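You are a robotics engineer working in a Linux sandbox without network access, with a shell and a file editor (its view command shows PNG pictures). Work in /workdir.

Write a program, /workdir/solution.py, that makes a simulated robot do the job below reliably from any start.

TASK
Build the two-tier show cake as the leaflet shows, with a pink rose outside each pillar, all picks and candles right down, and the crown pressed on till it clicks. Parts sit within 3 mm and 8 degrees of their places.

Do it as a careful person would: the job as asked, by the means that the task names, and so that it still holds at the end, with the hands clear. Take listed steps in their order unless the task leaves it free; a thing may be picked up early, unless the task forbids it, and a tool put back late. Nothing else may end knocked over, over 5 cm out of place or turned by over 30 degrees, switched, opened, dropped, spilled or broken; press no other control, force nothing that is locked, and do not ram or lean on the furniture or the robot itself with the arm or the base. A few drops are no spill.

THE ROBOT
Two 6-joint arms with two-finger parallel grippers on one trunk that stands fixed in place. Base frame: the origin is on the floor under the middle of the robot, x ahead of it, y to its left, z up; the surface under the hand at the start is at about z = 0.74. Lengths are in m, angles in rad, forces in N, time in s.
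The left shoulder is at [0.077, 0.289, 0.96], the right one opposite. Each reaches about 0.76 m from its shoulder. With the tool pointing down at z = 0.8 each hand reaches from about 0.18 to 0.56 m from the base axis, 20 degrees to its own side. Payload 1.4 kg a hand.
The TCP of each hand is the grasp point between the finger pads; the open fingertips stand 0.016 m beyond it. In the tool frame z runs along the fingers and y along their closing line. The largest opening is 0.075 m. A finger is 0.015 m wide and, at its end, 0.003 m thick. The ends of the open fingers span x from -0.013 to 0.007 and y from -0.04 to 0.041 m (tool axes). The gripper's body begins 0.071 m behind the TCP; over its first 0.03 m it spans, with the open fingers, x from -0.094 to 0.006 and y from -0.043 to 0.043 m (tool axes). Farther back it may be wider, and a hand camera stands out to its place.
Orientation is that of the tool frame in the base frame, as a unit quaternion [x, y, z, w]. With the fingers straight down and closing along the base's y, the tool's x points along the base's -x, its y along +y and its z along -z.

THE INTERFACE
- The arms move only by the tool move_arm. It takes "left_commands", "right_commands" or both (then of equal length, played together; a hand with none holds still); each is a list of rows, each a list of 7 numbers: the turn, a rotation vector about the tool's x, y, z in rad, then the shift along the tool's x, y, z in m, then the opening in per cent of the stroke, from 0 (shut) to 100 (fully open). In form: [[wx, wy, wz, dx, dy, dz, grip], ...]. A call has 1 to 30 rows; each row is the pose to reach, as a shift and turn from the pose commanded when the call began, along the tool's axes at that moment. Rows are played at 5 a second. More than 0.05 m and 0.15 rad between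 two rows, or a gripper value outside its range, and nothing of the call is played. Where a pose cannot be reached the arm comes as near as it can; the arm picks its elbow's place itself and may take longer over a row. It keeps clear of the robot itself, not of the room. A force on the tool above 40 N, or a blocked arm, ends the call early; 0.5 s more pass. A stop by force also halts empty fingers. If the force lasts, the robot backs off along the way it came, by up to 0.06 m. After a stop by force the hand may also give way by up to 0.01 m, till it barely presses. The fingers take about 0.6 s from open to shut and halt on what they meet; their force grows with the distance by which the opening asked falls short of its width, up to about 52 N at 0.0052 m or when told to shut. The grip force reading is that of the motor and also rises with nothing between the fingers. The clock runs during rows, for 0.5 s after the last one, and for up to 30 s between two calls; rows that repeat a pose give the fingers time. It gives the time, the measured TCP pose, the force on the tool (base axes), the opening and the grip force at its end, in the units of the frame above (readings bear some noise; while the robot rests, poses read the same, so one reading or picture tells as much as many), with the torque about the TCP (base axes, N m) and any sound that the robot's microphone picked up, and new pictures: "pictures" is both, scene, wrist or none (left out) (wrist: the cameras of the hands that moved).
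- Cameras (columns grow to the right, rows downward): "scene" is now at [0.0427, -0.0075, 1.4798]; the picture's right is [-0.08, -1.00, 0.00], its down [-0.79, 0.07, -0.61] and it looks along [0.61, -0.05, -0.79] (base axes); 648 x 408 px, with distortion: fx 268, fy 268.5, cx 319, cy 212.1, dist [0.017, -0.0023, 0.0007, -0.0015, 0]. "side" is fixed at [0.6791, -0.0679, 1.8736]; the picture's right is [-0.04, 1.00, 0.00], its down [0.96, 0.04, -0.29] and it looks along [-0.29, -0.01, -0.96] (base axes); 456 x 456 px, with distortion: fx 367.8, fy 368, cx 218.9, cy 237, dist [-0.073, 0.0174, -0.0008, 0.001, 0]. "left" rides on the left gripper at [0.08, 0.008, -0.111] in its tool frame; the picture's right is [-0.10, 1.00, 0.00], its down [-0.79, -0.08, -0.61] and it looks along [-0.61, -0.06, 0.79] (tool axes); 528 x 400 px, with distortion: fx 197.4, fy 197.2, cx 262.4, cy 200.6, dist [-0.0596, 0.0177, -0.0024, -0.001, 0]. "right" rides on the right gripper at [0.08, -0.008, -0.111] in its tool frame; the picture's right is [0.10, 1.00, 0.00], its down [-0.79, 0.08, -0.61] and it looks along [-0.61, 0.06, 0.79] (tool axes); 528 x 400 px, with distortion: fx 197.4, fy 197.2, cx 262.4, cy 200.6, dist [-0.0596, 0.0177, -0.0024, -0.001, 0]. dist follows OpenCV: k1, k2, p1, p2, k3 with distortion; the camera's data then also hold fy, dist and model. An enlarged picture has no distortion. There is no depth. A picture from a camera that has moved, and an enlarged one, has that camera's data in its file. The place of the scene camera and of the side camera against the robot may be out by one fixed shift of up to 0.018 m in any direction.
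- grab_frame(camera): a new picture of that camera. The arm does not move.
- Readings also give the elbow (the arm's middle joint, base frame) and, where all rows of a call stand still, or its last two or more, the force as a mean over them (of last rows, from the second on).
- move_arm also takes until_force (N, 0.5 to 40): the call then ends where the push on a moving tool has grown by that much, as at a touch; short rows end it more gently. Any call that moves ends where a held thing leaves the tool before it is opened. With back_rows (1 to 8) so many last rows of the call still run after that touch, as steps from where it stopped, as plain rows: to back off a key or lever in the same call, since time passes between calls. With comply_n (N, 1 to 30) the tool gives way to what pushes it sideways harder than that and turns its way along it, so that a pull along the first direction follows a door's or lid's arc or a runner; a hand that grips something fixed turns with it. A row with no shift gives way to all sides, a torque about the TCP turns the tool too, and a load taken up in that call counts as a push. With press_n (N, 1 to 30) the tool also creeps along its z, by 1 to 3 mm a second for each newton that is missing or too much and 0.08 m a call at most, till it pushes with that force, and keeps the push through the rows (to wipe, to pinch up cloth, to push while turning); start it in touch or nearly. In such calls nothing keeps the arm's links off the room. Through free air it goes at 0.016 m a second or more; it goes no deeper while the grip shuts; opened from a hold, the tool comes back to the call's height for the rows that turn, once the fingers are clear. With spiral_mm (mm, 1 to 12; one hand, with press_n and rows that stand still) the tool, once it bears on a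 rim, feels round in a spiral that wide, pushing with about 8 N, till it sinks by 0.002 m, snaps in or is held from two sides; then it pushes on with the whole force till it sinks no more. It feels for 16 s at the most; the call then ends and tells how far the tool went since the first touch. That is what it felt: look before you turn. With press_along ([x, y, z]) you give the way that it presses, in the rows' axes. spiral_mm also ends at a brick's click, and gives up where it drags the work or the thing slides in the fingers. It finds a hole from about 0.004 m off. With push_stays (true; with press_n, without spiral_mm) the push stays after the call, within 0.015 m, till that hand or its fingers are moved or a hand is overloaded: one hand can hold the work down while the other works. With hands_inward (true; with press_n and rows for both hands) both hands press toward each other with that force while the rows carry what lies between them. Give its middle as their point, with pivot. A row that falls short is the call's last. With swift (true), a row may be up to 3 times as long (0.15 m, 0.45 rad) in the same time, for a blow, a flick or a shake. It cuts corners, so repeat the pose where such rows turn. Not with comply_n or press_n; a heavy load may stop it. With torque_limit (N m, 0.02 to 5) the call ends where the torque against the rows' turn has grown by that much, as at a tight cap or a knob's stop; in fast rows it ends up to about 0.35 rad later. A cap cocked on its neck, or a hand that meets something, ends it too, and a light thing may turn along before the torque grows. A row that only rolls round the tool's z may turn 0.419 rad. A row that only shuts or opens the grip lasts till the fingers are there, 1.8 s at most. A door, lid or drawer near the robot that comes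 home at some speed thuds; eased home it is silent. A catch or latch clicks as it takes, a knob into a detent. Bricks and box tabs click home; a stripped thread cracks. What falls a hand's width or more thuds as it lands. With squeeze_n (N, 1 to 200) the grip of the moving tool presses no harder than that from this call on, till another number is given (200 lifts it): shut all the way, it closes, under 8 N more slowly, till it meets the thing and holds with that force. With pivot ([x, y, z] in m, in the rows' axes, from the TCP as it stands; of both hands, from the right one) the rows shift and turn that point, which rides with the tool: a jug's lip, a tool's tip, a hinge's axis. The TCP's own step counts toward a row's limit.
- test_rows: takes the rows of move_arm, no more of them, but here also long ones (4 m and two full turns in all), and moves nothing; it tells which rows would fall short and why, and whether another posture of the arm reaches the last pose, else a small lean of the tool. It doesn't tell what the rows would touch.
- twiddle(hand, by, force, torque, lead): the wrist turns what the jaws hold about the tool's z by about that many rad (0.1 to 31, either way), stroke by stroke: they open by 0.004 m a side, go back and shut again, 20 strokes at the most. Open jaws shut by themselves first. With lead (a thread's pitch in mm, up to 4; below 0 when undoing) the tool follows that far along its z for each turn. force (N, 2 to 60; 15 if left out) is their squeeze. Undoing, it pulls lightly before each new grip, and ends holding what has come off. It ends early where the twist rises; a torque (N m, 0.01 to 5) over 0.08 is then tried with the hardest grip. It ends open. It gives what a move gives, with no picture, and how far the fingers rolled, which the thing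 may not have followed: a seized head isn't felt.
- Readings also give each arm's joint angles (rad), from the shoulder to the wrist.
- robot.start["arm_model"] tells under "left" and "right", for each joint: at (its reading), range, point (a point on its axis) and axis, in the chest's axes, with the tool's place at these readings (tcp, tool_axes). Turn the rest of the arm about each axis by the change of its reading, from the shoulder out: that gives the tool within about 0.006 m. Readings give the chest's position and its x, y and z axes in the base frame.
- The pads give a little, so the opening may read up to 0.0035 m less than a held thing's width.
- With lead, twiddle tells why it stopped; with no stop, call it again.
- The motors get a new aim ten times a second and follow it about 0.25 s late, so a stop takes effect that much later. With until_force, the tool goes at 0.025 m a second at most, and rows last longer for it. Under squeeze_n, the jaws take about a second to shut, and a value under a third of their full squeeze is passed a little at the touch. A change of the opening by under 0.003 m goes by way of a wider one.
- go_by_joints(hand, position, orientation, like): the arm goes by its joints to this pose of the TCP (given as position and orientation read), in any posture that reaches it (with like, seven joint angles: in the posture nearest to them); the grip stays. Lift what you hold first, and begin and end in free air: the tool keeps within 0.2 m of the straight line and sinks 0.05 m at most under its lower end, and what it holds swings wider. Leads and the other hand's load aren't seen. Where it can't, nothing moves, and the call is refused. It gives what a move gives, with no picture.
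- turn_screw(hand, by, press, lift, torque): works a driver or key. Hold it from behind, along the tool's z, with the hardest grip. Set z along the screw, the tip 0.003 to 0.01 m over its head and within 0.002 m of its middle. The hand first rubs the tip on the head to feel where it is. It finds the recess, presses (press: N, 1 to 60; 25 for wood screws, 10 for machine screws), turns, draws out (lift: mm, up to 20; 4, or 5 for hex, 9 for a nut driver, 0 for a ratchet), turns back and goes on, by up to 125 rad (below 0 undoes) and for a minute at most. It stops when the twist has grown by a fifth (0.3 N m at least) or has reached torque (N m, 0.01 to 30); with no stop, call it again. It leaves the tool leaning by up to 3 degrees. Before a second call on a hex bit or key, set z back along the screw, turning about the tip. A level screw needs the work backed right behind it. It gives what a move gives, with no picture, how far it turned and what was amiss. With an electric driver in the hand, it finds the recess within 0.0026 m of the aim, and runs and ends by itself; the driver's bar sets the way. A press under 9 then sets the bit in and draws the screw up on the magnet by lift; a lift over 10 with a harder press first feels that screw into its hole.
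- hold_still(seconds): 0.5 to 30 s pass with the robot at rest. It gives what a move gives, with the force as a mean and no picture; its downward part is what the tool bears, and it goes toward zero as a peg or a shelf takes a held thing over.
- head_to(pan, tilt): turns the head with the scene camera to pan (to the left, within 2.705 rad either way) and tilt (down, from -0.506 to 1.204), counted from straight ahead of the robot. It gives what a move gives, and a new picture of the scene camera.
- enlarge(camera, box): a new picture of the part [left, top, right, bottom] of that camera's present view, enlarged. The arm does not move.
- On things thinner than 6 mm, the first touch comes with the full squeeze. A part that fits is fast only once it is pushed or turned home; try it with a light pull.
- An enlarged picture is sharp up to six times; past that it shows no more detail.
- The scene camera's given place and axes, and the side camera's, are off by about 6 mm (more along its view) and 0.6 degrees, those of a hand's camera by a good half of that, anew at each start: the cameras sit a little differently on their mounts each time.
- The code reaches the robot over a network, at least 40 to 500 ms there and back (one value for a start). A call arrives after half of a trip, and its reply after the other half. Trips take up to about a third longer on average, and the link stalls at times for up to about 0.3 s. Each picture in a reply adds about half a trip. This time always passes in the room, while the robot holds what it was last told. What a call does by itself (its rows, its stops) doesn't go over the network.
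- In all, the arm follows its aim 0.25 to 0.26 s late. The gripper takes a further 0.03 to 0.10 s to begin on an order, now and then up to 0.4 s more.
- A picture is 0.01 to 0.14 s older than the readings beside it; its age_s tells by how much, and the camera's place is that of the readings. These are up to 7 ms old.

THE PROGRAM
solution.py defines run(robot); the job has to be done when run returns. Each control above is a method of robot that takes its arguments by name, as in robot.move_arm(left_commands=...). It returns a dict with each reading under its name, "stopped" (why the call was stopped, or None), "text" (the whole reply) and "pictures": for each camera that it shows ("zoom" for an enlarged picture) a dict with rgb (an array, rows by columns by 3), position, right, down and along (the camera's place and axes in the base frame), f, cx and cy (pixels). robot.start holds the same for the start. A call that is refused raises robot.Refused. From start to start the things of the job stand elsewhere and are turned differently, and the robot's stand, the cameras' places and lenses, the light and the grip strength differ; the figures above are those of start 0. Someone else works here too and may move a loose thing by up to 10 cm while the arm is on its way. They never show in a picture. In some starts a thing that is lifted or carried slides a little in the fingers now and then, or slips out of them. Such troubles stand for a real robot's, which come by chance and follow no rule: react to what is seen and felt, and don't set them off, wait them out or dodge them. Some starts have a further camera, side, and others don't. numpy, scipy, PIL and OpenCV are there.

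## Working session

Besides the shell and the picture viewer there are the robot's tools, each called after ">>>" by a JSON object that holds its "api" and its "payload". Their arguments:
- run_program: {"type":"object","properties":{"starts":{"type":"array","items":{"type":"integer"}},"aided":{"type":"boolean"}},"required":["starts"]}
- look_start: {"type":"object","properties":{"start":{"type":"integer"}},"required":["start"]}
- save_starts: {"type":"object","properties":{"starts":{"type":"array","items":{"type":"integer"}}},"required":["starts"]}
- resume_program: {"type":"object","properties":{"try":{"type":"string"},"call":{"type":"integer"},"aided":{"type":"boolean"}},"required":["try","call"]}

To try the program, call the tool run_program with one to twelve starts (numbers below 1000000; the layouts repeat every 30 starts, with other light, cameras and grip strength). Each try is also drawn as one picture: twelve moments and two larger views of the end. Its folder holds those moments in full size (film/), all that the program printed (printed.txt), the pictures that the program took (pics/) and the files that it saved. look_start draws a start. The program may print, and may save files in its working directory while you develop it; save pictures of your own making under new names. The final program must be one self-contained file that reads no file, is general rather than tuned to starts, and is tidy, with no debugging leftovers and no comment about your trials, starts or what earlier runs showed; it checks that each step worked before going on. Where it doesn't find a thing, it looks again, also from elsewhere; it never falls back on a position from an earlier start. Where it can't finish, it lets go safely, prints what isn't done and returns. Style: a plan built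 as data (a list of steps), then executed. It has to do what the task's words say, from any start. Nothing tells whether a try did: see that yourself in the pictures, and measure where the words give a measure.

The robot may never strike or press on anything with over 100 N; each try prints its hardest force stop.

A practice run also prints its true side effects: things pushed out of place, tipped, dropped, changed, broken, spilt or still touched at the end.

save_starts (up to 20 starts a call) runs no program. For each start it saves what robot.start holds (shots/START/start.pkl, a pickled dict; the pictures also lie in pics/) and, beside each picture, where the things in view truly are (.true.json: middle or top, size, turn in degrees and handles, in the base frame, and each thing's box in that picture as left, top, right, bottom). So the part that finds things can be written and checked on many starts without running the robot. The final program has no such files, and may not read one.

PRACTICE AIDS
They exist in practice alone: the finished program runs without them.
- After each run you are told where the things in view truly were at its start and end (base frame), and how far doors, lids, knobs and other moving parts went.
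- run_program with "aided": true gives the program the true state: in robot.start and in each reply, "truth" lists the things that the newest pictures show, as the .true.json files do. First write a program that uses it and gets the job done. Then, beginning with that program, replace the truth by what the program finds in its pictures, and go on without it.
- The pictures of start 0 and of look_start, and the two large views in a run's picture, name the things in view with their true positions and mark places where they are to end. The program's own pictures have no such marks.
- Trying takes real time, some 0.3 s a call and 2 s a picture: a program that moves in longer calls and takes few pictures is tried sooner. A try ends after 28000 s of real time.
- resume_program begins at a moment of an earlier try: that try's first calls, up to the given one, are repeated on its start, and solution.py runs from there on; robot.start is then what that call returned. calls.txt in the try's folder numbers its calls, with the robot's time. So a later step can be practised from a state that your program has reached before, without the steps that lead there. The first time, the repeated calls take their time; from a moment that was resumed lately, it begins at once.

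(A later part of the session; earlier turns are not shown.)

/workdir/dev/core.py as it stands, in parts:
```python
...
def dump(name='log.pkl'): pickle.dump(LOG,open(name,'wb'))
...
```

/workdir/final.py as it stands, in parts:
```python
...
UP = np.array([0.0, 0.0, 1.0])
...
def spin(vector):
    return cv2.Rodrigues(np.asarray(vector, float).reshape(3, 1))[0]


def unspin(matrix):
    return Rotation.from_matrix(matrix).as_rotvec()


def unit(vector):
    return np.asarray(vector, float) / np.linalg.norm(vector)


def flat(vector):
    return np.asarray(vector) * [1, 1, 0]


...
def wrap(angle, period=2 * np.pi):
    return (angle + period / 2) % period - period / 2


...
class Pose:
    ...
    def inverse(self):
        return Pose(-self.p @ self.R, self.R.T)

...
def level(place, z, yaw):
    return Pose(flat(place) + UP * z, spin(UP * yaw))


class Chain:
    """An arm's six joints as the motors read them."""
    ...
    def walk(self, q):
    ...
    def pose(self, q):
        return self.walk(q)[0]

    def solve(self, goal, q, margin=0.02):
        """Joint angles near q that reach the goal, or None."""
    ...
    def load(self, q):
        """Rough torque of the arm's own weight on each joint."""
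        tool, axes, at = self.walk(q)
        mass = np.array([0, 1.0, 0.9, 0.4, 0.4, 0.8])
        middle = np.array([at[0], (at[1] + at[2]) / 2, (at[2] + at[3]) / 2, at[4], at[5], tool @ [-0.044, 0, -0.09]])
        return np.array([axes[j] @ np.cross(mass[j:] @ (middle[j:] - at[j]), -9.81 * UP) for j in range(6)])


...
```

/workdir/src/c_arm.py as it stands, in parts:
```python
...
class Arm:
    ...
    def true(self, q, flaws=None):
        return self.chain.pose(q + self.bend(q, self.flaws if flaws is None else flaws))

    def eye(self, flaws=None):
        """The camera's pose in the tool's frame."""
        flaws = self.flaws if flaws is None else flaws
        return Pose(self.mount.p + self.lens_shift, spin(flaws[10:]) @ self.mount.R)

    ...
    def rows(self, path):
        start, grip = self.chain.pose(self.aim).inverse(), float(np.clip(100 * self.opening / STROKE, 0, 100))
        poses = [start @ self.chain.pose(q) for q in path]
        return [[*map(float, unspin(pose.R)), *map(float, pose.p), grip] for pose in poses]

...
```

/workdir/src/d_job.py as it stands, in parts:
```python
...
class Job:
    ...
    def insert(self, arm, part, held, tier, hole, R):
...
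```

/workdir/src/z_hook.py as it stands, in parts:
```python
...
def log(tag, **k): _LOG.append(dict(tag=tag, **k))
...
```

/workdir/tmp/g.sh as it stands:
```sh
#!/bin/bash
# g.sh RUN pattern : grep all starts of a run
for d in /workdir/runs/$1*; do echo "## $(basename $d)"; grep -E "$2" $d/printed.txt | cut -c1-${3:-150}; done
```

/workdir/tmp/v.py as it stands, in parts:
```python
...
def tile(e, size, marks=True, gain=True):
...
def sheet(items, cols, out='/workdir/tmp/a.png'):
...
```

```bash
cd /workdir; cat > tmp/cal5.py <<'E'
import sys; sys.path.insert(0,'tmp')
from cal1 import *
import json
D=pickle.load(open('tmp/cal.pkl','rb')); UP=F.UP
for s in (16,10,17):
    d=D[s]; a=d['a']; print('start',s,a.lens_shift)
    T=[t for t in json.load(open(sorted(glob.glob('/workdir/shots/%s/pics/*scene*.true.json'%s))[0]))['things'] if t['name']=='lower cake tier'][0]
    yaw=d['P'].yaw+F.wrap(np.radians(T['yaw']+90)-d['P'].yaw,2*np.pi/3)
    t=F.level(d['T'],0.806,yaw); eye=F.Pose(a.mount.p+a.lens_shift,a.mount.R)
    for q,seen in d['sg']+d['ex'][:5]:
        tool=t@seen.inverse()@eye.inverse(); r=a.chain.pose(q)
        out=F.unit(F.flat(r.p-a.base)); A=np.array([out,np.cross(UP,out),UP])
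        qq=a.chain.solve(tool,q,-0.3)
        print(np.degrees(q).round(0),'dp',(A@(tool.p-r.p)*1e3).round(1),'rot',np.degrees(A@F.unspin(tool.R@r.R.T)).round(1),'dq',None if qq is None else np.degrees(qq-q).round(1))
E
python3 tmp/cal5.py | cut -c1-190
```

```text
start 16 [ 0.0024 -0.0004 -0.0037]
[36. 28. 85. 57. 90. -0.] dp [-8.4 18.5 -1.9] rot [ 1.   6.9 -0.7] dq [-2.1  5.1 -6.9  8.7  0.8 -2.9]
[37. 30. 93. 32. 89. -0.] dp [ -9.3  19.5 -10.6] rot [ 1.3  7.1 -0.4] dq [-2.1  4.7 -6.4  8.7  0.5 -2.8]
[ 39.  28.  95.  32. 102.  35.] dp [ -9.3  18.6 -12.1] rot [ 1.2  7.3 -0.4] dq [-2.1  4.6 -5.8  7.9  0.1 -2.9]
[ 36.  27.  95.  32.  77. -33.] dp [ -8.6  19.3 -11.9] rot [ 1.   7.  -0.6] dq [-2.2  5.  -6.6  9.2  0.3 -3.1]
[ 37.  28. 103.  -2.  89.   1.] dp [ -4.4  19.9 -25.7] rot [1.1 7.3 0.1] dq [-2.2  4.6 -5.7  8.3 -0.7 -2.3]
[38. 21. 93. 24. 89.  1.] dp [ -7.1  19.  -20.7] rot [ 1.2  7.1 -0.1] dq [-2.1  4.7 -5.2  7.6 -0.3 -2.6]
[ 38. -10. 135.  19.  89.   1.] dp [ -7.6  18.3 -17.4] rot [ 0.9  7.  -0.4] dq [-3.5  5.4 -3.1  4.7 -1.1 -3.9]
[ 15.   7. 116.  12.  89.   0.] dp [ -0.8   6.7 -21.1] rot [ 1.   6.9 -0.2] dq [-0.7  5.5 -5.2  6.7  0.2 -1.4]
[ 14.  -8. 127.  30.  89.   0.] dp [ -2.9   7.1 -14.6] rot [ 0.8  6.8 -0.3] dq [-0.9  5.9 -4.   4.9  0.2 -1.6]
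[35. 46. 57. 42. 89.  0.] dp [ -9.7  17.8 -17.8] rot [ 1.2  7.  -0.2] dq [-1.6  6.4 -9.9 10.6  0.2 -2.3]
[42. 37. 70. 37. 89.  0.] dp [-10.4  20.2 -17.4] rot [ 1.3  7.1 -0.4] dq [-2.   5.1 -7.1  9.2 -0.  -2.8]
[35. 31. 79. 39. 89.  0.] dp [ -8.5  18.2 -14.6] rot [ 1.1  7.1 -0.3] dq [-1.9  5.2 -7.   8.9  0.1 -2.5]
[33. 61. 37. 49. 89.  0.] dp [-18.3  16.1 -19.8] rot [1.5 7.1 0. ] dq [ -1.2   6.3 -10.1  10.9   0.8  -1.9]
[ 52.  33.  84.  18. 111.  28.] dp [ -8.6  22.7 -23.3] rot [ 1.9  7.5 -0.3] dq [-2.3  4.  -4.6  7.  -0.6 -3.1]
start 10 [-0.0056 -0.001   0.0028]
[35. 35. 75. 60. 90. -0.] dp [-0.9 -9.2  2.3] rot [-0.6 -3.5  1.4] dq [ 1.  -3.8  5.5 -5.2 -0.1  2.4]
[35. 37. 82. 46. 90. -0.] dp [-1.2 -8.8  3.3] rot [-0.8 -3.4  1.3] dq [ 0.9 -3.6  5.4 -5.3 -0.1  2.3]
[ 36.  36.  83.  46. 103.  33.] dp [-0.3 -9.3  3.5] rot [-0.8 -3.6  1.4] dq [ 1.  -3.2  4.8 -4.6  0.1  2.6]
[ 33.  36.  83.  46.  78. -35.] dp [-1.4 -6.8  3.6] rot [-0.6 -3.3  1.3] dq [ 0.7 -3.6  5.5 -5.6 -0.1  2.1]
[35. 36. 91. 12. 90. -1.] dp [-4.3 -7.5  7.3] rot [-1.  -3.3  0.8] dq [ 0.8 -3.2  5.4 -5.4  0.4  1.9]
[35. 31. 81. 37. 90. -1.] dp [-3.4 -8.5  6. ] rot [-0.8 -3.3  1.1] dq [ 1.  -3.8  5.6 -5.1  0.5  2.1]
[ 35.  -1. 129.  26.  90.  -1.] dp [-1.5 -8.3  6.9] rot [-1.  -3.5  1.3] dq [ 1.4 -3.7  2.8 -2.6  0.4  2.8]
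[ 12.  16. 107.  23.  91.  -1.] dp [-4.6 -3.9  9. ] rot [-1.1 -3.5  0.8] dq [ 0.3 -3.9  4.3 -3.9 -0.2  1.6]
[ 12.   1. 120.  37.  91.  -1.] dp [-2.4 -3.6  7.1] rot [-1.  -3.7  1.3] dq [ 0.3 -4.1  3.2 -2.8 -0.2  1.8]
[32. 59. 33. 62. 90. -2.] dp [-6.1 -8.3  3.4] rot [-0.7 -3.3  1.2] dq [  0.8  -9.   16.9 -11.2   0.3   2.1]
[39. 51. 48. 55. 90. -2.] dp [-3.2 -9.8  3.4] rot [-0.8 -3.2  1.1] dq [ 0.9 -5.5  9.9 -7.6  0.2  2.1]
[33. 36. 73. 45. 90. -2.] dp [-3.  -9.1  5.1] rot [-0.9 -3.5  1. ] dq [ 0.9 -4.2  6.4 -5.7  0.1  2.1]
[ 48.  50.  57.  45. 118.  36.] dp [ -1.6 -14.5   2.8] rot [-1.1 -3.6  0.7] dq [ 1.5 -3.6  6.7 -5.6  0.4  2.5]
[31. 28. 91. 35. 91. -1.] dp [-2.5 -8.1  5.7] rot [-1.  -3.4  1. ] dq [ 0.8 -3.6  4.9 -4.8  0.   2.1]
start 17 [-0.0026 -0.0028  0.0087]
[36. 39. 68. 63. 90.  0.] dp [-2.9 -1.8  3.6] rot [ 1.2 -0.1  2.2] dq [ 0.6 -0.9  0.7  0.1  1.7  2.6]
[35. 43. 70. 49. 89.  0.] dp [-3.1 -2.2  1.5] rot [ 1.1 -0.3  2.3] dq [ 0.7 -1.1  1.7 -0.8  2.   2.6]
[ 36.  43.  72.  47. 101.  33.] dp [-2.1 -2.3  2. ] rot [ 0.9 -0.8  2.5] dq [ 0.7 -1.1  1.5 -0.6  1.9  2.8]
[ 33.  43.  71.  48.  76. -35.] dp [-3.4 -0.   1.1] rot [1.3 0.2 2.3] dq [ 0.6 -1.   1.4 -0.7  2.1  2.4]
[35. 42. 81. 13. 88. -1.] dp [-4.8 -0.4  0.2] rot [-0.1 -0.1  2.7] dq [ 0.5 -1.2  2.  -1.   2.2  2.4]
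[35. 38. 70. 38. 88. -2.] dp [-4.3 -1.1  0.6] rot [ 0.4 -0.1  2.7] dq [ 0.6 -1.3  2.  -0.9  2.2  2.5]
[ 35.   4. 123.  24.  88.  -1.] dp [-3.5 -0.3  2. ] rot [ 0.6 -0.3  2.7] dq [ 0.7 -1.2  0.9 -0.   2.2  2.7]
[12. 22. 98. 23. 88. -2.] dp [-5.9 -1.5  2.3] rot [-0.1 -0.3  2.5] dq [ 0.6 -1.6  1.9 -0.6  1.8  2.5]
[ 12.   6. 114.  35.  88.  -2.] dp [-4.8 -0.5  2.7] rot [ 0.5 -0.4  2.5] dq [ 0.6 -1.6  1.2 -0.1  1.7  2.6]
[33. 60. 34. 50. 88. -2.] dp [-4.9 -1.1  0.7] rot [ 0.3 -0.2  2.7] dq [ 0.5 -3.3  6.1 -3.2  2.1  2.4]
[39. 54. 45. 50. 88. -2.] dp [-4.  -1.9 -0. ] rot [ 0.5 -0.1  2.6] dq [ 0.6 -1.8  3.4 -1.7  2.1  2.5]
[33. 51. 49. 58. 88. -2.] dp [-3.9 -2.6  0.8] rot [ 0.8 -0.1  2.4] dq [ 0.7 -1.6  2.8 -1.3  2.   2.6]
[ 47.  62.  35.  57. 112.  37.] dp [-2.2 -5.2  0.6] rot [ 0.6 -1.1  2.2] dq [ 1.  -1.8  3.6 -1.8  2.   2.7]
[31. 35. 81. 36. 88. -2.] dp [-4.3 -2.4  1.7] rot [ 0.6 -0.3  2.5] dq [ 0.7 -1.3  1.8 -0.8  2.   2.6]
```

```bash
cd /workdir; python3 - <<'E'
import sys; sys.path.insert(0,'tmp')
from cal1 import *
D=pickle.load(open('tmp/cal.pkl','rb'))
for s,lo,hi in ((16,156,171),(2,144,150)):
    L=load('023_start%d'%s); a=D[s]['a']
    for e in L:
        if lo<=e.get('n',0)<=hi:
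            if 'view' in e: print(e['n'],e['tag'],'q',np.degrees(e['q']).round(1),'aim',np.degrees(e['aim']).round(1),'tool',(e['tool'][0]*1e3).round(0))
            elif e['tag']=='move':
                r=e['r']; rows=np.array(e['kw']['left_commands']); print(e['n'],'move',len(rows),rows[-1,:6].round(3),'->',np.degrees(r['left_joint angles']).round(1),r['left_position'],r['left_ft_force'],r['time'])
E
ls runs/023_start2/pics | tail -4
```

```text
156 move 8 [-0.    -0.001  0.    -0.027  0.002 -0.041] -> [ -6.7  18.5   0.  116.4  14.9  74.4 -30. ] [0.4674, 0.3241, 0.8531] [2.0, 0.8, -1.7] 215.8
157 move 24 [ 0.122 -0.028  0.058 -0.238 -0.273  0.084] -> [33.2 60.6  0.  37.  48.8 88.9  0.2] [0.5578, -0.0296, 0.8926] [-0.8, 1.4, -1.1] 221.2
158 check_tier q [33.2 60.6 37.  48.9 88.9  0.1] aim [33.2 60.4 34.9 49.3 89.2  0.3] tool [548.  10. 875.]
159 move 4 [-0.006 -0.032 -0.001 -0.01   0.001  0.017] -> [33.  62.3  0.  31.3 46.8 89.2  0.4] [0.5795, -0.041, 0.9138] [-19.0, 12.0, 2.7] 222.8
160 line_up q [33.1 62.2 31.6 46.6 89.3  0.5] aim [33.2 67.4 23.8 51.6 89.6  0.4] tool [571.  -1. 893.]
161 move 7 [ 0.     0.    -0.     0.024 -0.     0.017] -> [33.2 59.2  0.  46.9 35.5 89.4  0.4] [0.5721, -0.0376, 0.8692] [8.0, -5.4, 0.1] 225.8
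162 line_up q [33.2 59.1 47.1 35.4 89.2  0.3] aim [33.3 60.2 44.3 38.3 89.6  0.5] tool [562.   3. 849.]
163 move 5 [-0.002 -0.012  0.    -0.006  0.    -0.008] -> [33.3 56.8  0.  47.8 35.6 89.4  0.4] [0.5717, -0.0379, 0.888] [0.5, -0.7, -0.9] 227.8
164 line_up q [33.2 56.8 47.8 35.6 89.3  0.5] aim [33.3 59.2 44.3 38.6 89.7  0.5] tool [562.   2. 867.]
165 move 8 [-0.     0.001  0.     0.014  0.001 -0.007] -> [33.2 51.3  0.  58.1 30.8 89.4  0.4] [0.5586, -0.0286, 0.888] [3.0, -2.0, 0.3] 230.5
166 line_up q [33.2 51.4 57.9 31.  89.4  0.4] aim [33.2 53.6 55.4 33.2 89.6  0.4] tool [548.  12. 868.]
167 move 5 [-0.007  0.02  -0.     0.007  0.001  0.005] -> [33.1 51.4  0.  58.7 30.5 89.5  0.3] [0.5582, -0.0271, 0.8835] [1.1, 0.1, 0.0] 232.5
168 line_up q [33.1 51.4 58.6 30.5 89.5  0.3] aim [33.2 54.4 55.4 33.5 90.   0.4] tool [547.  13. 863.]
169 move 3 [-0.005  0.012  0.     0.004  0.001  0.003] -> [33.  51.9  0.  58.6 30.6 89.8  0.5] [0.5583, -0.0255, 0.8793] [2.8, -1.3, 0.2] 234.2
170 line_up q [33.1 51.9 58.6 30.6 89.8  0.6] aim [33.2 54.9 55.4 33.7 90.3  0.4] tool [547.  15. 860.]
171 move 6 [ 0.002  0.017  0.     0.009 -0.     0.01 ] -> [33.1 53.1  0.  58.2 30.4 89.8  0.5] [0.5583, -0.0264, 0.8699] [-1.1, -0.5, 0.9] 236.5
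144 move 8 [ 0.    -0.001 -0.    -0.026 -0.004 -0.041] -> [ -0.6  22.1   0.  111.8  16.3 105.   32. ] [0.4842, 0.3246, 0.8503] [0.9, 0.7, -1.4] 248.9
145 move 22 [ 0.573  0.028  0.959  0.088 -0.329 -0.086] -> [31.1 61.   0.  34.6 50.5 91.   2.7] [0.5724, -0.0086, 0.8999] [-5.4, 3.0, -1.6] 254.2
146 check_tier q [31.1 61.2 34.2 50.7 91.   2.7] aim [31.1 62.  31.5 51.7 90.6  2.4] tool [560.  23. 882.]
147 move 4 [ 0.007 -0.017  0.006 -0.003 -0.002  0.022] -> [31.1 65.1  0.  29.8 49.  91.   2.7] [0.5864, -0.0174, 0.8907] [0.8, -0.5, -0.1] 256.5
176_right.json
176_right.png
177_scene.json
177_scene.png
```

```bash
cd /workdir; cat > tmp/cal6.py <<'E'
import sys; sys.path.insert(0,'tmp')
from cal1 import *
from scipy.optimize import least_squares
D=pickle.load(open('tmp/cal.pkl','rb')); UP=F.UP
def lin(a,q,c,lam):
    t,ax,pt=a.chain.walk(q); J=np.vstack([np.cross(ax,t.p-pt).T,0.2*ax.T])
    return np.linalg.solve(J.T@J+lam*np.eye(6),J.T@np.r_[c,0,0,0])
def fit(a,sg,P,T,mode):
    n=len(sg)
    spread=np.r_[[0.03]*6,[0.001]*4,[0.005]*3,[0.0005]*2,0.1,[0.002]*n,[0.02]*3]
    usual=np.r_[[0]*6,[0.0012]*3,[0]*(len(spread)-9)]
    g=np.r_[T[:2],0.806]
    def mis(y):
        x=usual+y*spread; t=F.Pose(g+[x[13],x[14],0],F.spin(UP*x[15])@P.R); er=[]; z=x[16+n:]
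        for (q,seen),pl in zip(sg,x[16:16+n]):
            if mode=='ik':
                goal=a.chain.pose(q)+z; qq=q
                for _ in range(5):
                    h,ax,pt=a.chain.walk(qq); J=np.vstack([np.cross(ax,h.p-pt).T,0.2*ax.T])
                    qq=qq+np.linalg.solve(J.T@J+1e-6*np.eye(6),J.T@np.r_[goal.p-h.p,0.2*F.unspin(goal.R@h.R.T)])
                q=qq
            elif mode!='base': q=q+lin(a,q,z,mode)
            pose=a.true(q+np.eye(6)[0]*pl,x[:13])@a.eye(x[:13])@seen
            if mode=='base': pose=pose+z
            er+=[(pose.p-t.p)/0.0004,F.unspin(pose.R@t.R.T)/0.0015]
        return np.r_[np.ravel(er),y]
    f=least_squares(mis,np.zeros(len(spread)),method='lm',ftol=1e-4,max_nfev=1500); x=usual+f.x*spread
    return x,np.sqrt((f.fun[:6*n].reshape(-1,6)**2).mean(1)),2*f.cost,x[16+n:]
if __name__=='__main__':
  for s in (16,2,10):
    d=D[s]
    for mode in ('base','ik',1e-6,1e-4,4e-4,25e-4):
        x,m,c,z=fit(d['a'],d['sg']+d['ex'][:4],d['P'],d['T'],mode)
        print(s,mode,round(c),np.degrees(x[:6]).round(1),(x[6:10]*1e3).round(1),(z*1e3).round(1),m.round(1))
E
time python3 tmp/cal6.py | cut -c1-190
```

```text
16 base 668 [-0.7  0.3 -3.4  9.2  0.8 -0.3] [0.5 1.7 3.9 0.6] [ 18.1  -2.3 -14.5] [1.9 1.8 1.2 2.1 2.3 1.4 2.7 2.4 3.2 1.8 2.5 1.6 6.7]
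16 ik 292 [ 1.  -0.  -1.9  7.7  1.3 -0.5] [0.4 1.8 3.6 0.2] [26.9 11.  -9.6] [1.8 1.4 0.8 1.4 2.  1.3 1.7 2.  2.6 0.6 1.7 0.7 1.9]
16 1e-06 265 [-0.  -0.9 -0.1  6.8  1.1 -0.5] [0.9 1.6 3.1 0.5] [28.4 -2.9 -4.4] [1.2 1.3 1.  1.8 1.8 1.2 1.8 2.1 2.7 1.2 1.5 0.6 2.3]
16 0.0001 289 [ 0.1 -1.3  0.1  7.1  1.1 -0.6] [1.3 1.1 3.5 0.6] [30.5 -3.2 -5.6] [1.2 1.3 1.1 1.7 1.7 1.3 1.9 2.2 2.6 1.2 1.5 0.7 2.8]
16 0.0004 435 [ 0.1 -1.5 -0.8  8.3  1.1 -0.7] [1.7 0.5 4.4 0.5] [ 29.4  -2.1 -10.2] [1.5 1.4 1.  1.6 1.8 1.6 2.3 2.3 2.4 1.4 1.9 1.2 5.1]
16 0.0025 637 [-0.9 -1.6 -2.1  9.7  1.  -0.6] [1.9 0.1 4.1 0.2] [ 21.2  -6.3 -16.3] [2.  1.4 0.8 1.4 2.5 1.8 2.7 2.4 2.7 2.3 2.6 1.7 6.4]
2 base 523 [-0.7  0.5 -2.9  7.8 -0.6 -2.6] [0.5 2.1 4.3 0.5] [ 14.9  -0.3 -10.4] [2.3 1.3 0.9 1.6 2.2 1.2 2.9 3.2 2.4 1.5 1.9 1.3 5.1]
2 ik 311 [ 0.   0.3 -1.6  6.7 -0.4 -2.6] [0.5 2.  3.8 0.2] [18.6  4.9 -6.3] [2.1 1.1 0.5 1.1 2.1 1.2 2.4 3.1 2.4 1.4 1.4 0.8 1. ]
2 1e-06 283 [-1.2 -0.6  0.1  5.7 -0.5 -2.5] [1.  2.  3.2 0.5] [18.8 -8.7 -1.7] [1.5 1.1 0.7 1.5 2.  1.2 2.3 3.  2.5 1.4 1.1 0.7 1.7]
2 0.0001 317 [-1.1 -1.1  0.2  6.1 -0.5 -2.6] [1.4 1.4 3.8 0.5] [20.4 -9.3 -3.5] [1.6 1.  0.8 1.5 2.  1.2 2.5 3.1 2.4 1.2 1.1 0.9 2.6]
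2 0.0004 440 [-1.3 -1.  -1.2  7.3 -0.6 -2.7] [1.5 1.2 4.7 0.4] [16.8 -8.3 -8.6] [2.1 1.  0.5 1.2 2.1 1.3 2.9 3.2 2.1 1.3 1.7 1.4 4.6]
2 0.0025 541 [-1.6 -1.1 -2.   8.2 -0.6 -2.6] [1.7 0.8 4.5 0.1] [ 12.6  -9.2 -12.8] [2.6 1.  0.6 0.9 2.6 1.5 2.9 3.2 2.3 2.1 2.1 1.5 4.9]
10 base 146 [ 0.3 -0.2 -1.9 -2.5 -0.5  1.6] [1.  1.9 2.9 0.5] [-16.2   7.8  -2.1] [0.7 0.5 0.7 0.9 1.2 1.  2.1 1.4 1.8 1.6 0.9 0.9 1.4]
10 ik 154 [-2.7 -0.4 -1.8 -2.5 -0.3  1.6] [1.2 2.1 2.8 0.5] [-32.4 -14.7  -2.3] [0.7 0.5 0.8 0.8 1.4 0.9 2.1 1.3 1.5 1.9 0.6 1.  1.3]
10 1e-06 154 [ 1.  -0.6 -0.5 -3.6 -0.6  1.6] [1.1 2.1 2.3 0.4] [-9.7 11.1  2.9] [0.4 0.2 0.8 1.  1.5 1.3 1.7 1.2 2.  1.7 1.1 1.1 1.4]
10 0.0001 163 [ 0.7 -0.1 -0.9 -3.5 -0.6  1.6] [0.8 2.  2.4 0.5] [-12.4  10.    2.8] [0.6 0.3 0.8 1.1 1.5 1.3 1.7 1.3 2.  2.1 1.  0.9 1.5]
10 0.0004 272 [ 0.4  0.5 -1.6 -3.4 -0.6  1.7] [0.4 2.3 2.5 0.8] [-15.5   8.8   2.2] [0.8 0.6 0.9 1.4 1.4 1.2 1.8 1.6 2.2 4.  1.2 0.8 1.7]
10 0.0025 621 [-0.2 -0.5 -1.  -3.5 -0.5  1.8] [1.  2.8 2.5 1.4] [-14.5  -0.1   0.3] [0.7 0.6 1.3 1.8 1.4 1.2 2.7 1.5 2.2 6.1 2.6 1.4 2.1]
real	0m54.499s
user	0m54.561s
sys	0m0.080s
```

```bash
cd /workdir; cat > tmp/cal7.py <<'E'
import sys; sys.path.insert(0,'tmp')
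from cal6 import *
R=[]
for s,d in D.items():
    st=pickle.load(open('shots/%d/start.pkl'%s,'rb'))
    for a,sg in ((d['a'],d['sg']+d['ex'][:3 if s==14 else 4]),d['right']):
        x,m,c,z=fit(a,sg,d['P'],d['T'],1e-6)
        R.append((s,a,x,z))
        q0=np.array(st[a.hand+'_joint angles'])[F.Chain.JOINTS]
        e=a.chain.pose(q0).p-a.true(q0,x[:13]).p
        print(s,a.hand[0],round(c),np.degrees(x[:6]).round(1),(x[6:10]*1e3).round(1),'c',(z*1e3).round(1),'q1',np.degrees(q0[0]).round(),'c-home',((z-e)*1e3).round(1),m.max().round(1))
pickle.dump(R,open('tmp/cal7.pkl','wb'))
E
time python3 tmp/cal7.py | cut -c1-190; python3 - <<'E'
import sys; sys.path.insert(0,'/workdir/tmp')
from cal1 import *
a=pickle.load(open('/workdir/tmp/cal.pkl','rb'))[2]['a']; print(a.chain.points, a.chain.axes)
for q3 in (5,10,14,20,30,40,50,60): 
    t,ax,pt=a.chain.walk(np.radians([0,50,q3,40,90,0])); print(q3,np.linalg.norm(np.cross(pt[3]-pt[1],ax[1])).round(4))
E
```

```text
2 l 283 [-1.2 -0.6  0.1  5.7 -0.5 -2.5] [1.  2.  3.2 0.5] c [18.8 -8.7 -1.7] q1 -36.0 c-home [ -5.3 -20.2   1.1] 3.0
2 r 224 [-1.  -1.6  1.1 -0.5 -0.1 -4. ] [1.8 1.9 2.5 0.3] c [-1.2  7.8  3.3] q1 28.0 c-home [-3.1 -1.5  0.8] 2.9
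3 l 289 [-0.2  0.  -1.   2.9  0.6  1.9] [0.4 2.2 3.3 0.5] c [ 5.9  0.8 -0.7] q1 -34.0 c-home [-4.5 -4.4  2.2] 3.6
3 r 115 [-0.4 -1.2  0.4 -0.5 -0.5 -1.1] [1.3 2.3 2.8 0.2] c [-0.7  0.8  2.5] q1 30.0 c-home [-2.9 -1.7  1.4] 2.0
5 l 214 [ 1.4 -1.2  0.1 -3.2  2.5 -2.8] [1.1 1.9 2.5 0.1] c [-10.1   2.8   2. ] q1 -36.0 c-home [-1.8 11.9  3.2] 2.6
5 r 186 [ 1.6 -1.5  0.  -2.9  3.2  2.5] [1.6 1.9 2.5 0.2] c [-8.7 -4.9  1.7] q1 29.0 c-home [-0.3  0.6  0.7] 2.7
8 l 203 [ 0.8 -0.8 -0.1 -1.6  0.7 -1.9] [1.3 1.5 2.1 0.2] c [-4.9  5.1  0.9] q1 -33.0 c-home [0.6 8.3 1. ] 2.3
8 r 252 [ 0.  -1.5  0.8 -1.6  0.8  4.2] [1.9 1.5 2.3 0.3] c [-4.5 -1.7  3.4] q1 29.0 c-home [-2.4  0.1  1.3] 3.0
9 l 216 [ 0.5 -0.6 -0.5  1.6  2.7 -3.4] [1.1 2.3 3.5 0.3] c [ 3.  -5.4  0.8] q1 -34.0 c-home [-6.  -2.3  4.2] 2.5
9 r 126 [ 0.9 -1.   0.4 -3.9  0.4 -0.4] [1.1 1.9 2.3 0.2] c [-9.7 -7.4  5.1] q1 32.0 c-home [-2.   2.1  1.7] 2.4
10 l 154 [ 1.  -0.6 -0.5 -3.6 -0.6  1.6] [1.1 2.1 2.3 0.4] c [-9.7 11.1  2.9] q1 33.0 c-home [-2.2 -4.2  0.9] 2.0
10 r 119 [ 0.4 -1.5  0.8 -0.7  1.3  3.5] [1.4 2.3 2.4 0.3] c [ 0.3 -1.4  3. ] q1 31.0 c-home [-2.  -1.8  0.9] 1.8
11 l 133 [ 0.1 -0.5 -0.6  2.9  1.5  0.6] [0.7 1.8 2.8 0.3] c [ 7.5 -1.1 -1.8] q1 -34.0 c-home [-4.6 -5.3  2.1] 1.8
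11 r 201 [ 2.6 -1.9  0.4 -3.3  5.1  1.9] [2.1 1.7 2.6 0.2] c [-4.6 -5.7  2.1] q1 28.0 c-home [ 4.2 -1.6  0.3] 2.8
12 l 184 [-0.5 -0.6 -0.4 -0.4 -0.9 -0.5] [1.2 1.8 2.8 0.3] c [-4.7  0.8  1.5] q1 -34.0 c-home [-3.9  1.5  1.6] 2.1
12 r 83 [ 0.1 -1.3  0.  -3.3 -0.7  1.7] [1.1 2.8 2.5 0.2] c [-11.3  -5.8   2.3] q1 33.0 c-home [-4.4  3.3  1.9] 1.6
14 l 208 [-2.3 -0.1 -1.1  3.  -3.2  0.4] [0.7 2.1 3.1 0.3] c [ 1.2 -3.6 -2.5] q1 -35.0 c-home [-8.6 -9.8 -0.5] 2.5
14 r 75 [ 0.8 -0.8  0.4 -3.9  0.8 -3.4] [1.  2.1 1.9 0.2] c [-9.3 -3.5  6.3] q1 30.0 c-home [-0.   1.8  1.8] 1.6
15 l 206 [ 1.  -0.5  0.  -2.5  0.6 -2.2] [1.  1.3 2.1 0.2] c [-6.2  6.2  3. ] q1 -35.0 c-home [ 2.9 11.   1.5] 2.5
15 r 132 [ 1.  -1.6  1.1 -6.5 -1.  -0.2] [1.7 1.5 1.9 0.3] c [-17.  -11.6   6.9] q1 39.0 c-home [-6.3  7.2  2.9] 2.2
16 l 265 [-0.  -0.9 -0.1  6.8  1.1 -0.5] [0.9 1.6 3.1 0.5] c [28.4 -2.9 -4.4] q1 31.0 c-home [ 4.2 15.9  1.7] 2.7
16 r 145 [-0.7 -1.2  0.6 -0.1 -0.3 -2.9] [1.4 1.8 2.  0.2] c [-0.8  4.6  2.1] q1 30.0 c-home [-3.2 -2.2  0.9] 2.2
17 l 163 [ 0.7 -0.6 -0.6 -0.6  1.8  2. ] [0.9 2.2 1.9 0.3] c [-3.1  3.7  1.5] q1 -32.0 c-home [-2.4  5.1  3.2] 2.0
17 r 65 [ 1.3 -1.1 -0.7 -3.5  1.5 -4.3] [1.1 3.  2.4 0.2] c [-13.2  -2.5   2. ] q1 28.0 c-home [-2.7  2.1  1.8] 1.5
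[[0.0598 0.3    0.9191]
 [0.076  0.3117 0.96  ]
 [0.0934 0.3242 1.2231]
 [0.2981 0.4716 1.2196]
 [0.3306 0.4951 1.1459]
 [0.2986 0.4725 1.1103]] [[ 0.      0.     -1.    ]
 [-0.5845  0.8114  0.    ]
 [-0.5845  0.8114  0.    ]
 [-0.5845  0.8114  0.    ]
 [ 0.8114  0.5845  0.009 ]
 [-0.0019 -0.0128  0.9999]]
5 0.5147
10 0.516
14 0.5162
20 0.5155
30 0.5111
40 0.5028
50 0.4907
60 0.4748
real	0m40.291s
user	0m40.237s
sys	0m0.112s
```

```bash
cd /workdir; python3 - <<'E'
import pickle,glob
for d in sorted(glob.glob('runs/01[1-9]*')):
    try: L=pickle.load(open(d+'/log.pkl','rb'))
    except Exception as e: print(d,'nolog'); continue
    T=[e['truth'] for e in L if isinstance(e,dict) and e.get('truth')] if isinstance(L,list) else []
    pos=[]
    for t in T:
        for x in t:
            if x['name']=='lower cake tier' and (not pos or max(abs(a-b) for a,b in zip(pos[-1][0],x['centre']))>0.004): pos.append((x['centre'],x['yaw']))
    print(d,len(L),len(T),pos)
E
head -12 runs/016_start*/printed.txt | cut -c1-200
```

```text
runs/011_start0 70 0 []
runs/011_start13 70 0 []
runs/012_start0 115 0 []
runs/012_start13 115 0 []
runs/013_start0 101 38 [([0.486, -0.009, 0.773], -91.0)]
runs/014_start0 70 34 [([0.486, -0.009, 0.773], -91.0)]
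runs/015_start0 361 140 [([0.486, -0.009, 0.773], -91.0)]
runs/016_start0 138 60 [([0.486, -0.009, 0.773], -91.0), ([0.542, 0.061, 0.773], -92.0)]
runs/016_start13 144 60 [([0.51, 0.012, 0.773], -86.0)]
runs/017_start0 226 91 [([0.486, -0.009, 0.773], -91.0)]
runs/017_start1 272 109 [([0.482, 0.009, 0.773], -85.0)]
runs/017_start13 337 130 [([0.51, 0.012, 0.773], -86.0)]
runs/018_start13 35 0 []
runs/019_start0 253 0 []
runs/019_start1 343 0 []
runs/019_start13 230 0 []
==> runs/016_start0/printed.txt <==
== look over the table 0 0
== calibrate the arms 6 9.6
left calibrated 5 False [36.7 12.3 10.1  7.   9.9] [ 2.84 -6.09  4.17  1.54 -0.87 -2.13] [ 5.8   4.28  6.84 -0.08] [0. 0. 0.] [0.4959 0.0326 0.806 ] 2.0185846918082024
right calibrated 8 True [0.8 0.8 1.2 1.2 1.4 1.7 1.1 2. ] [-0.57 -1.16 -0.03  0.87  1.    1.55] [1.33 1.94 2.37 0.18] [0.0043 0.0002 0.0033] [0.5449 0.0543 0.806 ] 2.03680621080478
joined [0.5229 0.0826 0.806 ] [0.043  0.0846 0.    ] [np.float64(0.04624576732194896), np.float64(0.01299082836580201)]
== find the roses 52 84.3
{'pink rose': [[0.392, 0.349], [0.449, 0.361]], 'yellow rose': [[0.404, 0.292], [0.415, 0.236], [0.461, 0.304], [0.472, 0.248]], 'pillar': [[0.506, 0.373], [0.517, 0.316], [0.528, 0.26]]}
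== pillars 56 91.8
pillar 2 [0.5279 0.26   0.7479] t 91.8 56
   plan 0.1 [ 28. -10.   0.]
   above 0.85 [0.5221 0.2571 0.7459] [-5.8 -2.9 -2. ]
   at 0.88 [-0.5 -0.6 -0.3] z -2.4 err [ -1.8  -1.3 -25.6]

==> runs/016_start13/printed.txt <==
== look over the table 0 0
== calibrate the arms 6 7.3
left calibrated 9 True [1.2 1.3 1.  2.  2.1 1.2 2.3 2.1 2.7] [ 0.86 -1.25 -0.6  -1.68  1.24  0.92] [1.47 1.72 3.74 0.31] [ 0.0016 -0.0025 -0.0004] [0.5177 0.0059 0.806 ] -2.0343330466089795
right calibrated 9 True [1.  1.5 1.7 1.1 2.8 1.6 3.2 2.7 3.4] [ 0.06 -1.7   0.6   0.12  1.75  4.41] [1.9  1.29 2.76 0.24] [-0.0025  0.0002  0.0006] [0.5109 0.0114 0.806 ] -2.031661901826652
joined [0.5162 0.0036 0.806 ] [ 0.0158 -0.0011  0.    ] [np.float64(-0.017420569536328756), np.float64(-0.026957852527990322)]
== find the roses 47 87.5
{'pink rose': [[0.372, 0.333], [0.43, 0.332], [0.489, 0.331]], 'yellow rose': [[0.372, 0.275], [0.371, 0.217], [0.429, 0.274], [0.428, 0.216], [0.486, 0.273], [0.486, 0.216]], 'pillar': [[0.546, 0.33]
== pillars 51 94.8
pillar 1 [0.5434 0.2145 0.7479] t 94.8 51
   plan 0.3 [ 32. -20.   0.]
   above 0.9 [0.5465 0.2122 0.7469] [ 3.2 -2.3 -1. ]
   at 0.89 [ 0.5 -0.5 -0.1] z -1.1 err [ -0.7  -1.6 -25.3]
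```

```bash
cd /workdir; python3 - <<'E'
import sys; sys.path.insert(0,'tmp')
from v import *
L=load('023_start10'); es=[e for e in L if e['tag']=='look_down'][2:4]+[e for e in L if e['tag']=='take'][-1:]
sheet([tile(e,480) for e in es],3)
for e in es: print([(f['part'],f['pose'][0].round(4),round(f['share'],2)) for f in e['fits'] if f['part']=='crown'])
E
tmp/g.sh 02[23] '^   (pegs|lean|put yaw|pillars|lower|hover|down|rests)' 150 | grep -B1 -A20 -E 'pegs|lean' | grep -v '^--' | awk '/^##/{h=$0;next}{if(h){print h;h=""}print}'
```

```text
[('crown', array([ 0.3713, -0.4241,  0.7659]), np.float64(0.55))]
[]
[('crown', array([ 0.3783, -0.4275,  0.7662]), np.float64(0.1))]
## 022_start4
   lean 32.0 yaw -4.104995751619335
   pegs 0.77 [ 0.  -9.7  1.3] [1.   0.   0.96 0.   0.98 0.  ]
   put yaw -30.212629854175255
   pillars [np.float64(0.69), np.float64(0.71), np.float64(0.68)] [array([ 0.8, -0.9, -0.6]), array([ 1.5, -0.5, -0.8]), array([ 0.2, -0.6, -0.3])]
   lower [ 1.7  1.2 -1.6 -3.8]
   hover [-2.4  1.4 14.2] [ 0.8  0.9 -0.2]
   hover [ 0.  -0.7 16.1] [ 0.1  0.2 -0.1]
   down [-1.5 -0.1  2.8] [-0.4 -0.3 -0.2]
   down [-1.4  0.3  2. ] [-0.7 -0.3 -0. ]
   rests [-0.2981 -1.1151  1.5098]
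## 022_start6
   lean 44.0 yaw 12.384788457914215
   pegs 0.77 [ 1.4 -7.7 -0.8] [0.97 0.   1.   0.   0.85 0.  ]
   put yaw -29.636532985833828
   pillars [np.float64(0.63), np.float64(0.67), np.float64(0.71)] [array([ 0.8, -2.6,  0. ]), array([-1.3, -4.2,  0.7]), array([ 0.4, -4.3,  0.6])]
   lower [  3.6  -1.2  -0.6 -23.7]
   hover [-0.7 -1.1 14.8] [-0.7  0.5  0. ]
   hover [-0.8 -0.2 15.7] [-0.3  0.1  0. ]
   down [0.  0.1 2.5] [ 0.4 -0.1  0. ]
   down [-0.5  0.3  2.3] [ 0.5  0.  -0. ]
   rests [-0.9488  0.006   1.8347]
## 023_start10
   lean 32.0 yaw 6.340379814569815
   pegs 0.78 [ 2.2 -8.7  2.4] [0.   0.98 0.   1.   0.   0.95]
   put yaw -29.59834168666287
   pillars [np.float64(0.69), np.float64(0.74), np.float64(0.71)] [array([-0.1,  0. ,  0.6]), array([-0.3, -0.2,  0.7]), array([ 0.7,  0.6, -0. ])]
   lower [ 0.4  1.  -0.4 -6.9]
   hover [ 2.3 -1.1 13.1] [-0.6 -0.7 -0.1]
   hover [ 1.  -1.1 17.5] [-0.1 -0.3 -0.1]
   hover [ 0.5 -0.  18.2] [ 0.  -0.2 -0.2]
   down [0.1 0.5 2.3] [0.6 0.1 0.3]
   down [-0.3  0.2  2.1] [0.8 0.4 0.4]
   rests [0.4666 0.3501 1.166 ]
## 023_start11
   lean 32.0 yaw 10.210437399919083
   pegs 0.76 [-2.4 -9.8  1.7] [1.   0.   0.96 0.   0.98 0.  ]
   put yaw -29.41672164153359
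   pillars [np.float64(0.73), np.float64(0.68), np.float64(0.66)] [array([-0.4, -3.8,  0.7]), array([ 0.6, -3.4, -0.2]), array([-0.3, -3.5,  0.3])]
   lower [ 3.3 -1.3 -0.5 -3.7]
   hover [-0.5  1.  14.6] [ 0.9  0.5 -0.1]
   down [1.3 0.6 1.4] [-0.1 -0.3  0. ]
   down [0.9 0.5 1.2] [-0.4 -0.2  0. ]
   rests [-0.16    0.941   1.1078]
## 023_start15
   lean 36.0 yaw -3.573370477024291
   pegs 0.78 [ 2.9 -8.5  0.7] [0.   0.96 0.   0.98 0.   1.  ]
   put yaw -29.89219547954625
   pillars [np.float64(0.76), np.float64(0.73), np.float64(0.69)] [array([ 1.1, -0.2, -0.4]), array([ 1.7,  0.7, -0.7]), array([ 0.4,  0.9, -0.3])]
   lower [ 1.9  2.9 -2.6 -5.4]
   hover [ 1.3  1.7 10.8] [ 1.  0. -0.]
   hover [ 0.4  2.5 14. ] [ 0.5 -0.  -0.1]
   hover [-0.1 -0.6 21.4] [-0.2  0.2  0. ]
   down [-0.7  0.8  3.5] [-0.5  0.5  0.1]
   down [-0.   0.9  3.7] [-0.7  0.6  0.1]
   rests [-0.0347 -0.9981  3.1943]
## 023_start8
   lean 32.0 yaw 17.625771614423954
   pegs 0.78 [ 2.  -9.4  2.2] [0.   0.98 0.   1.   0.   0.98]
   put yaw -28.993042507409687
   pillars [np.float64(0.7), np.float64(0.66), np.float64(0.71)] [array([ 0.1, -0.6, -1.1]), array([-1.5, -1.1, -0.8]), array([-1.1, -1.6, -0.7])]
   lower [ 1.3  0.1 -2.5 -9.7]
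   hover [ 1.7 -2.  11.5] [-0.7 -0.7 -0.2]
   hover [-0.1  0.9 18.2] [ 0.1  0.2 -0.3]
   down [ 0.2 -0.1  2.8] [ 0.5  0.3 -0. ]
   down [ 0.2 -0.2  2.8] [ 0.8  0.5 -0. ]
   rests [ 0.5956 -0.9192  2.1451]
```

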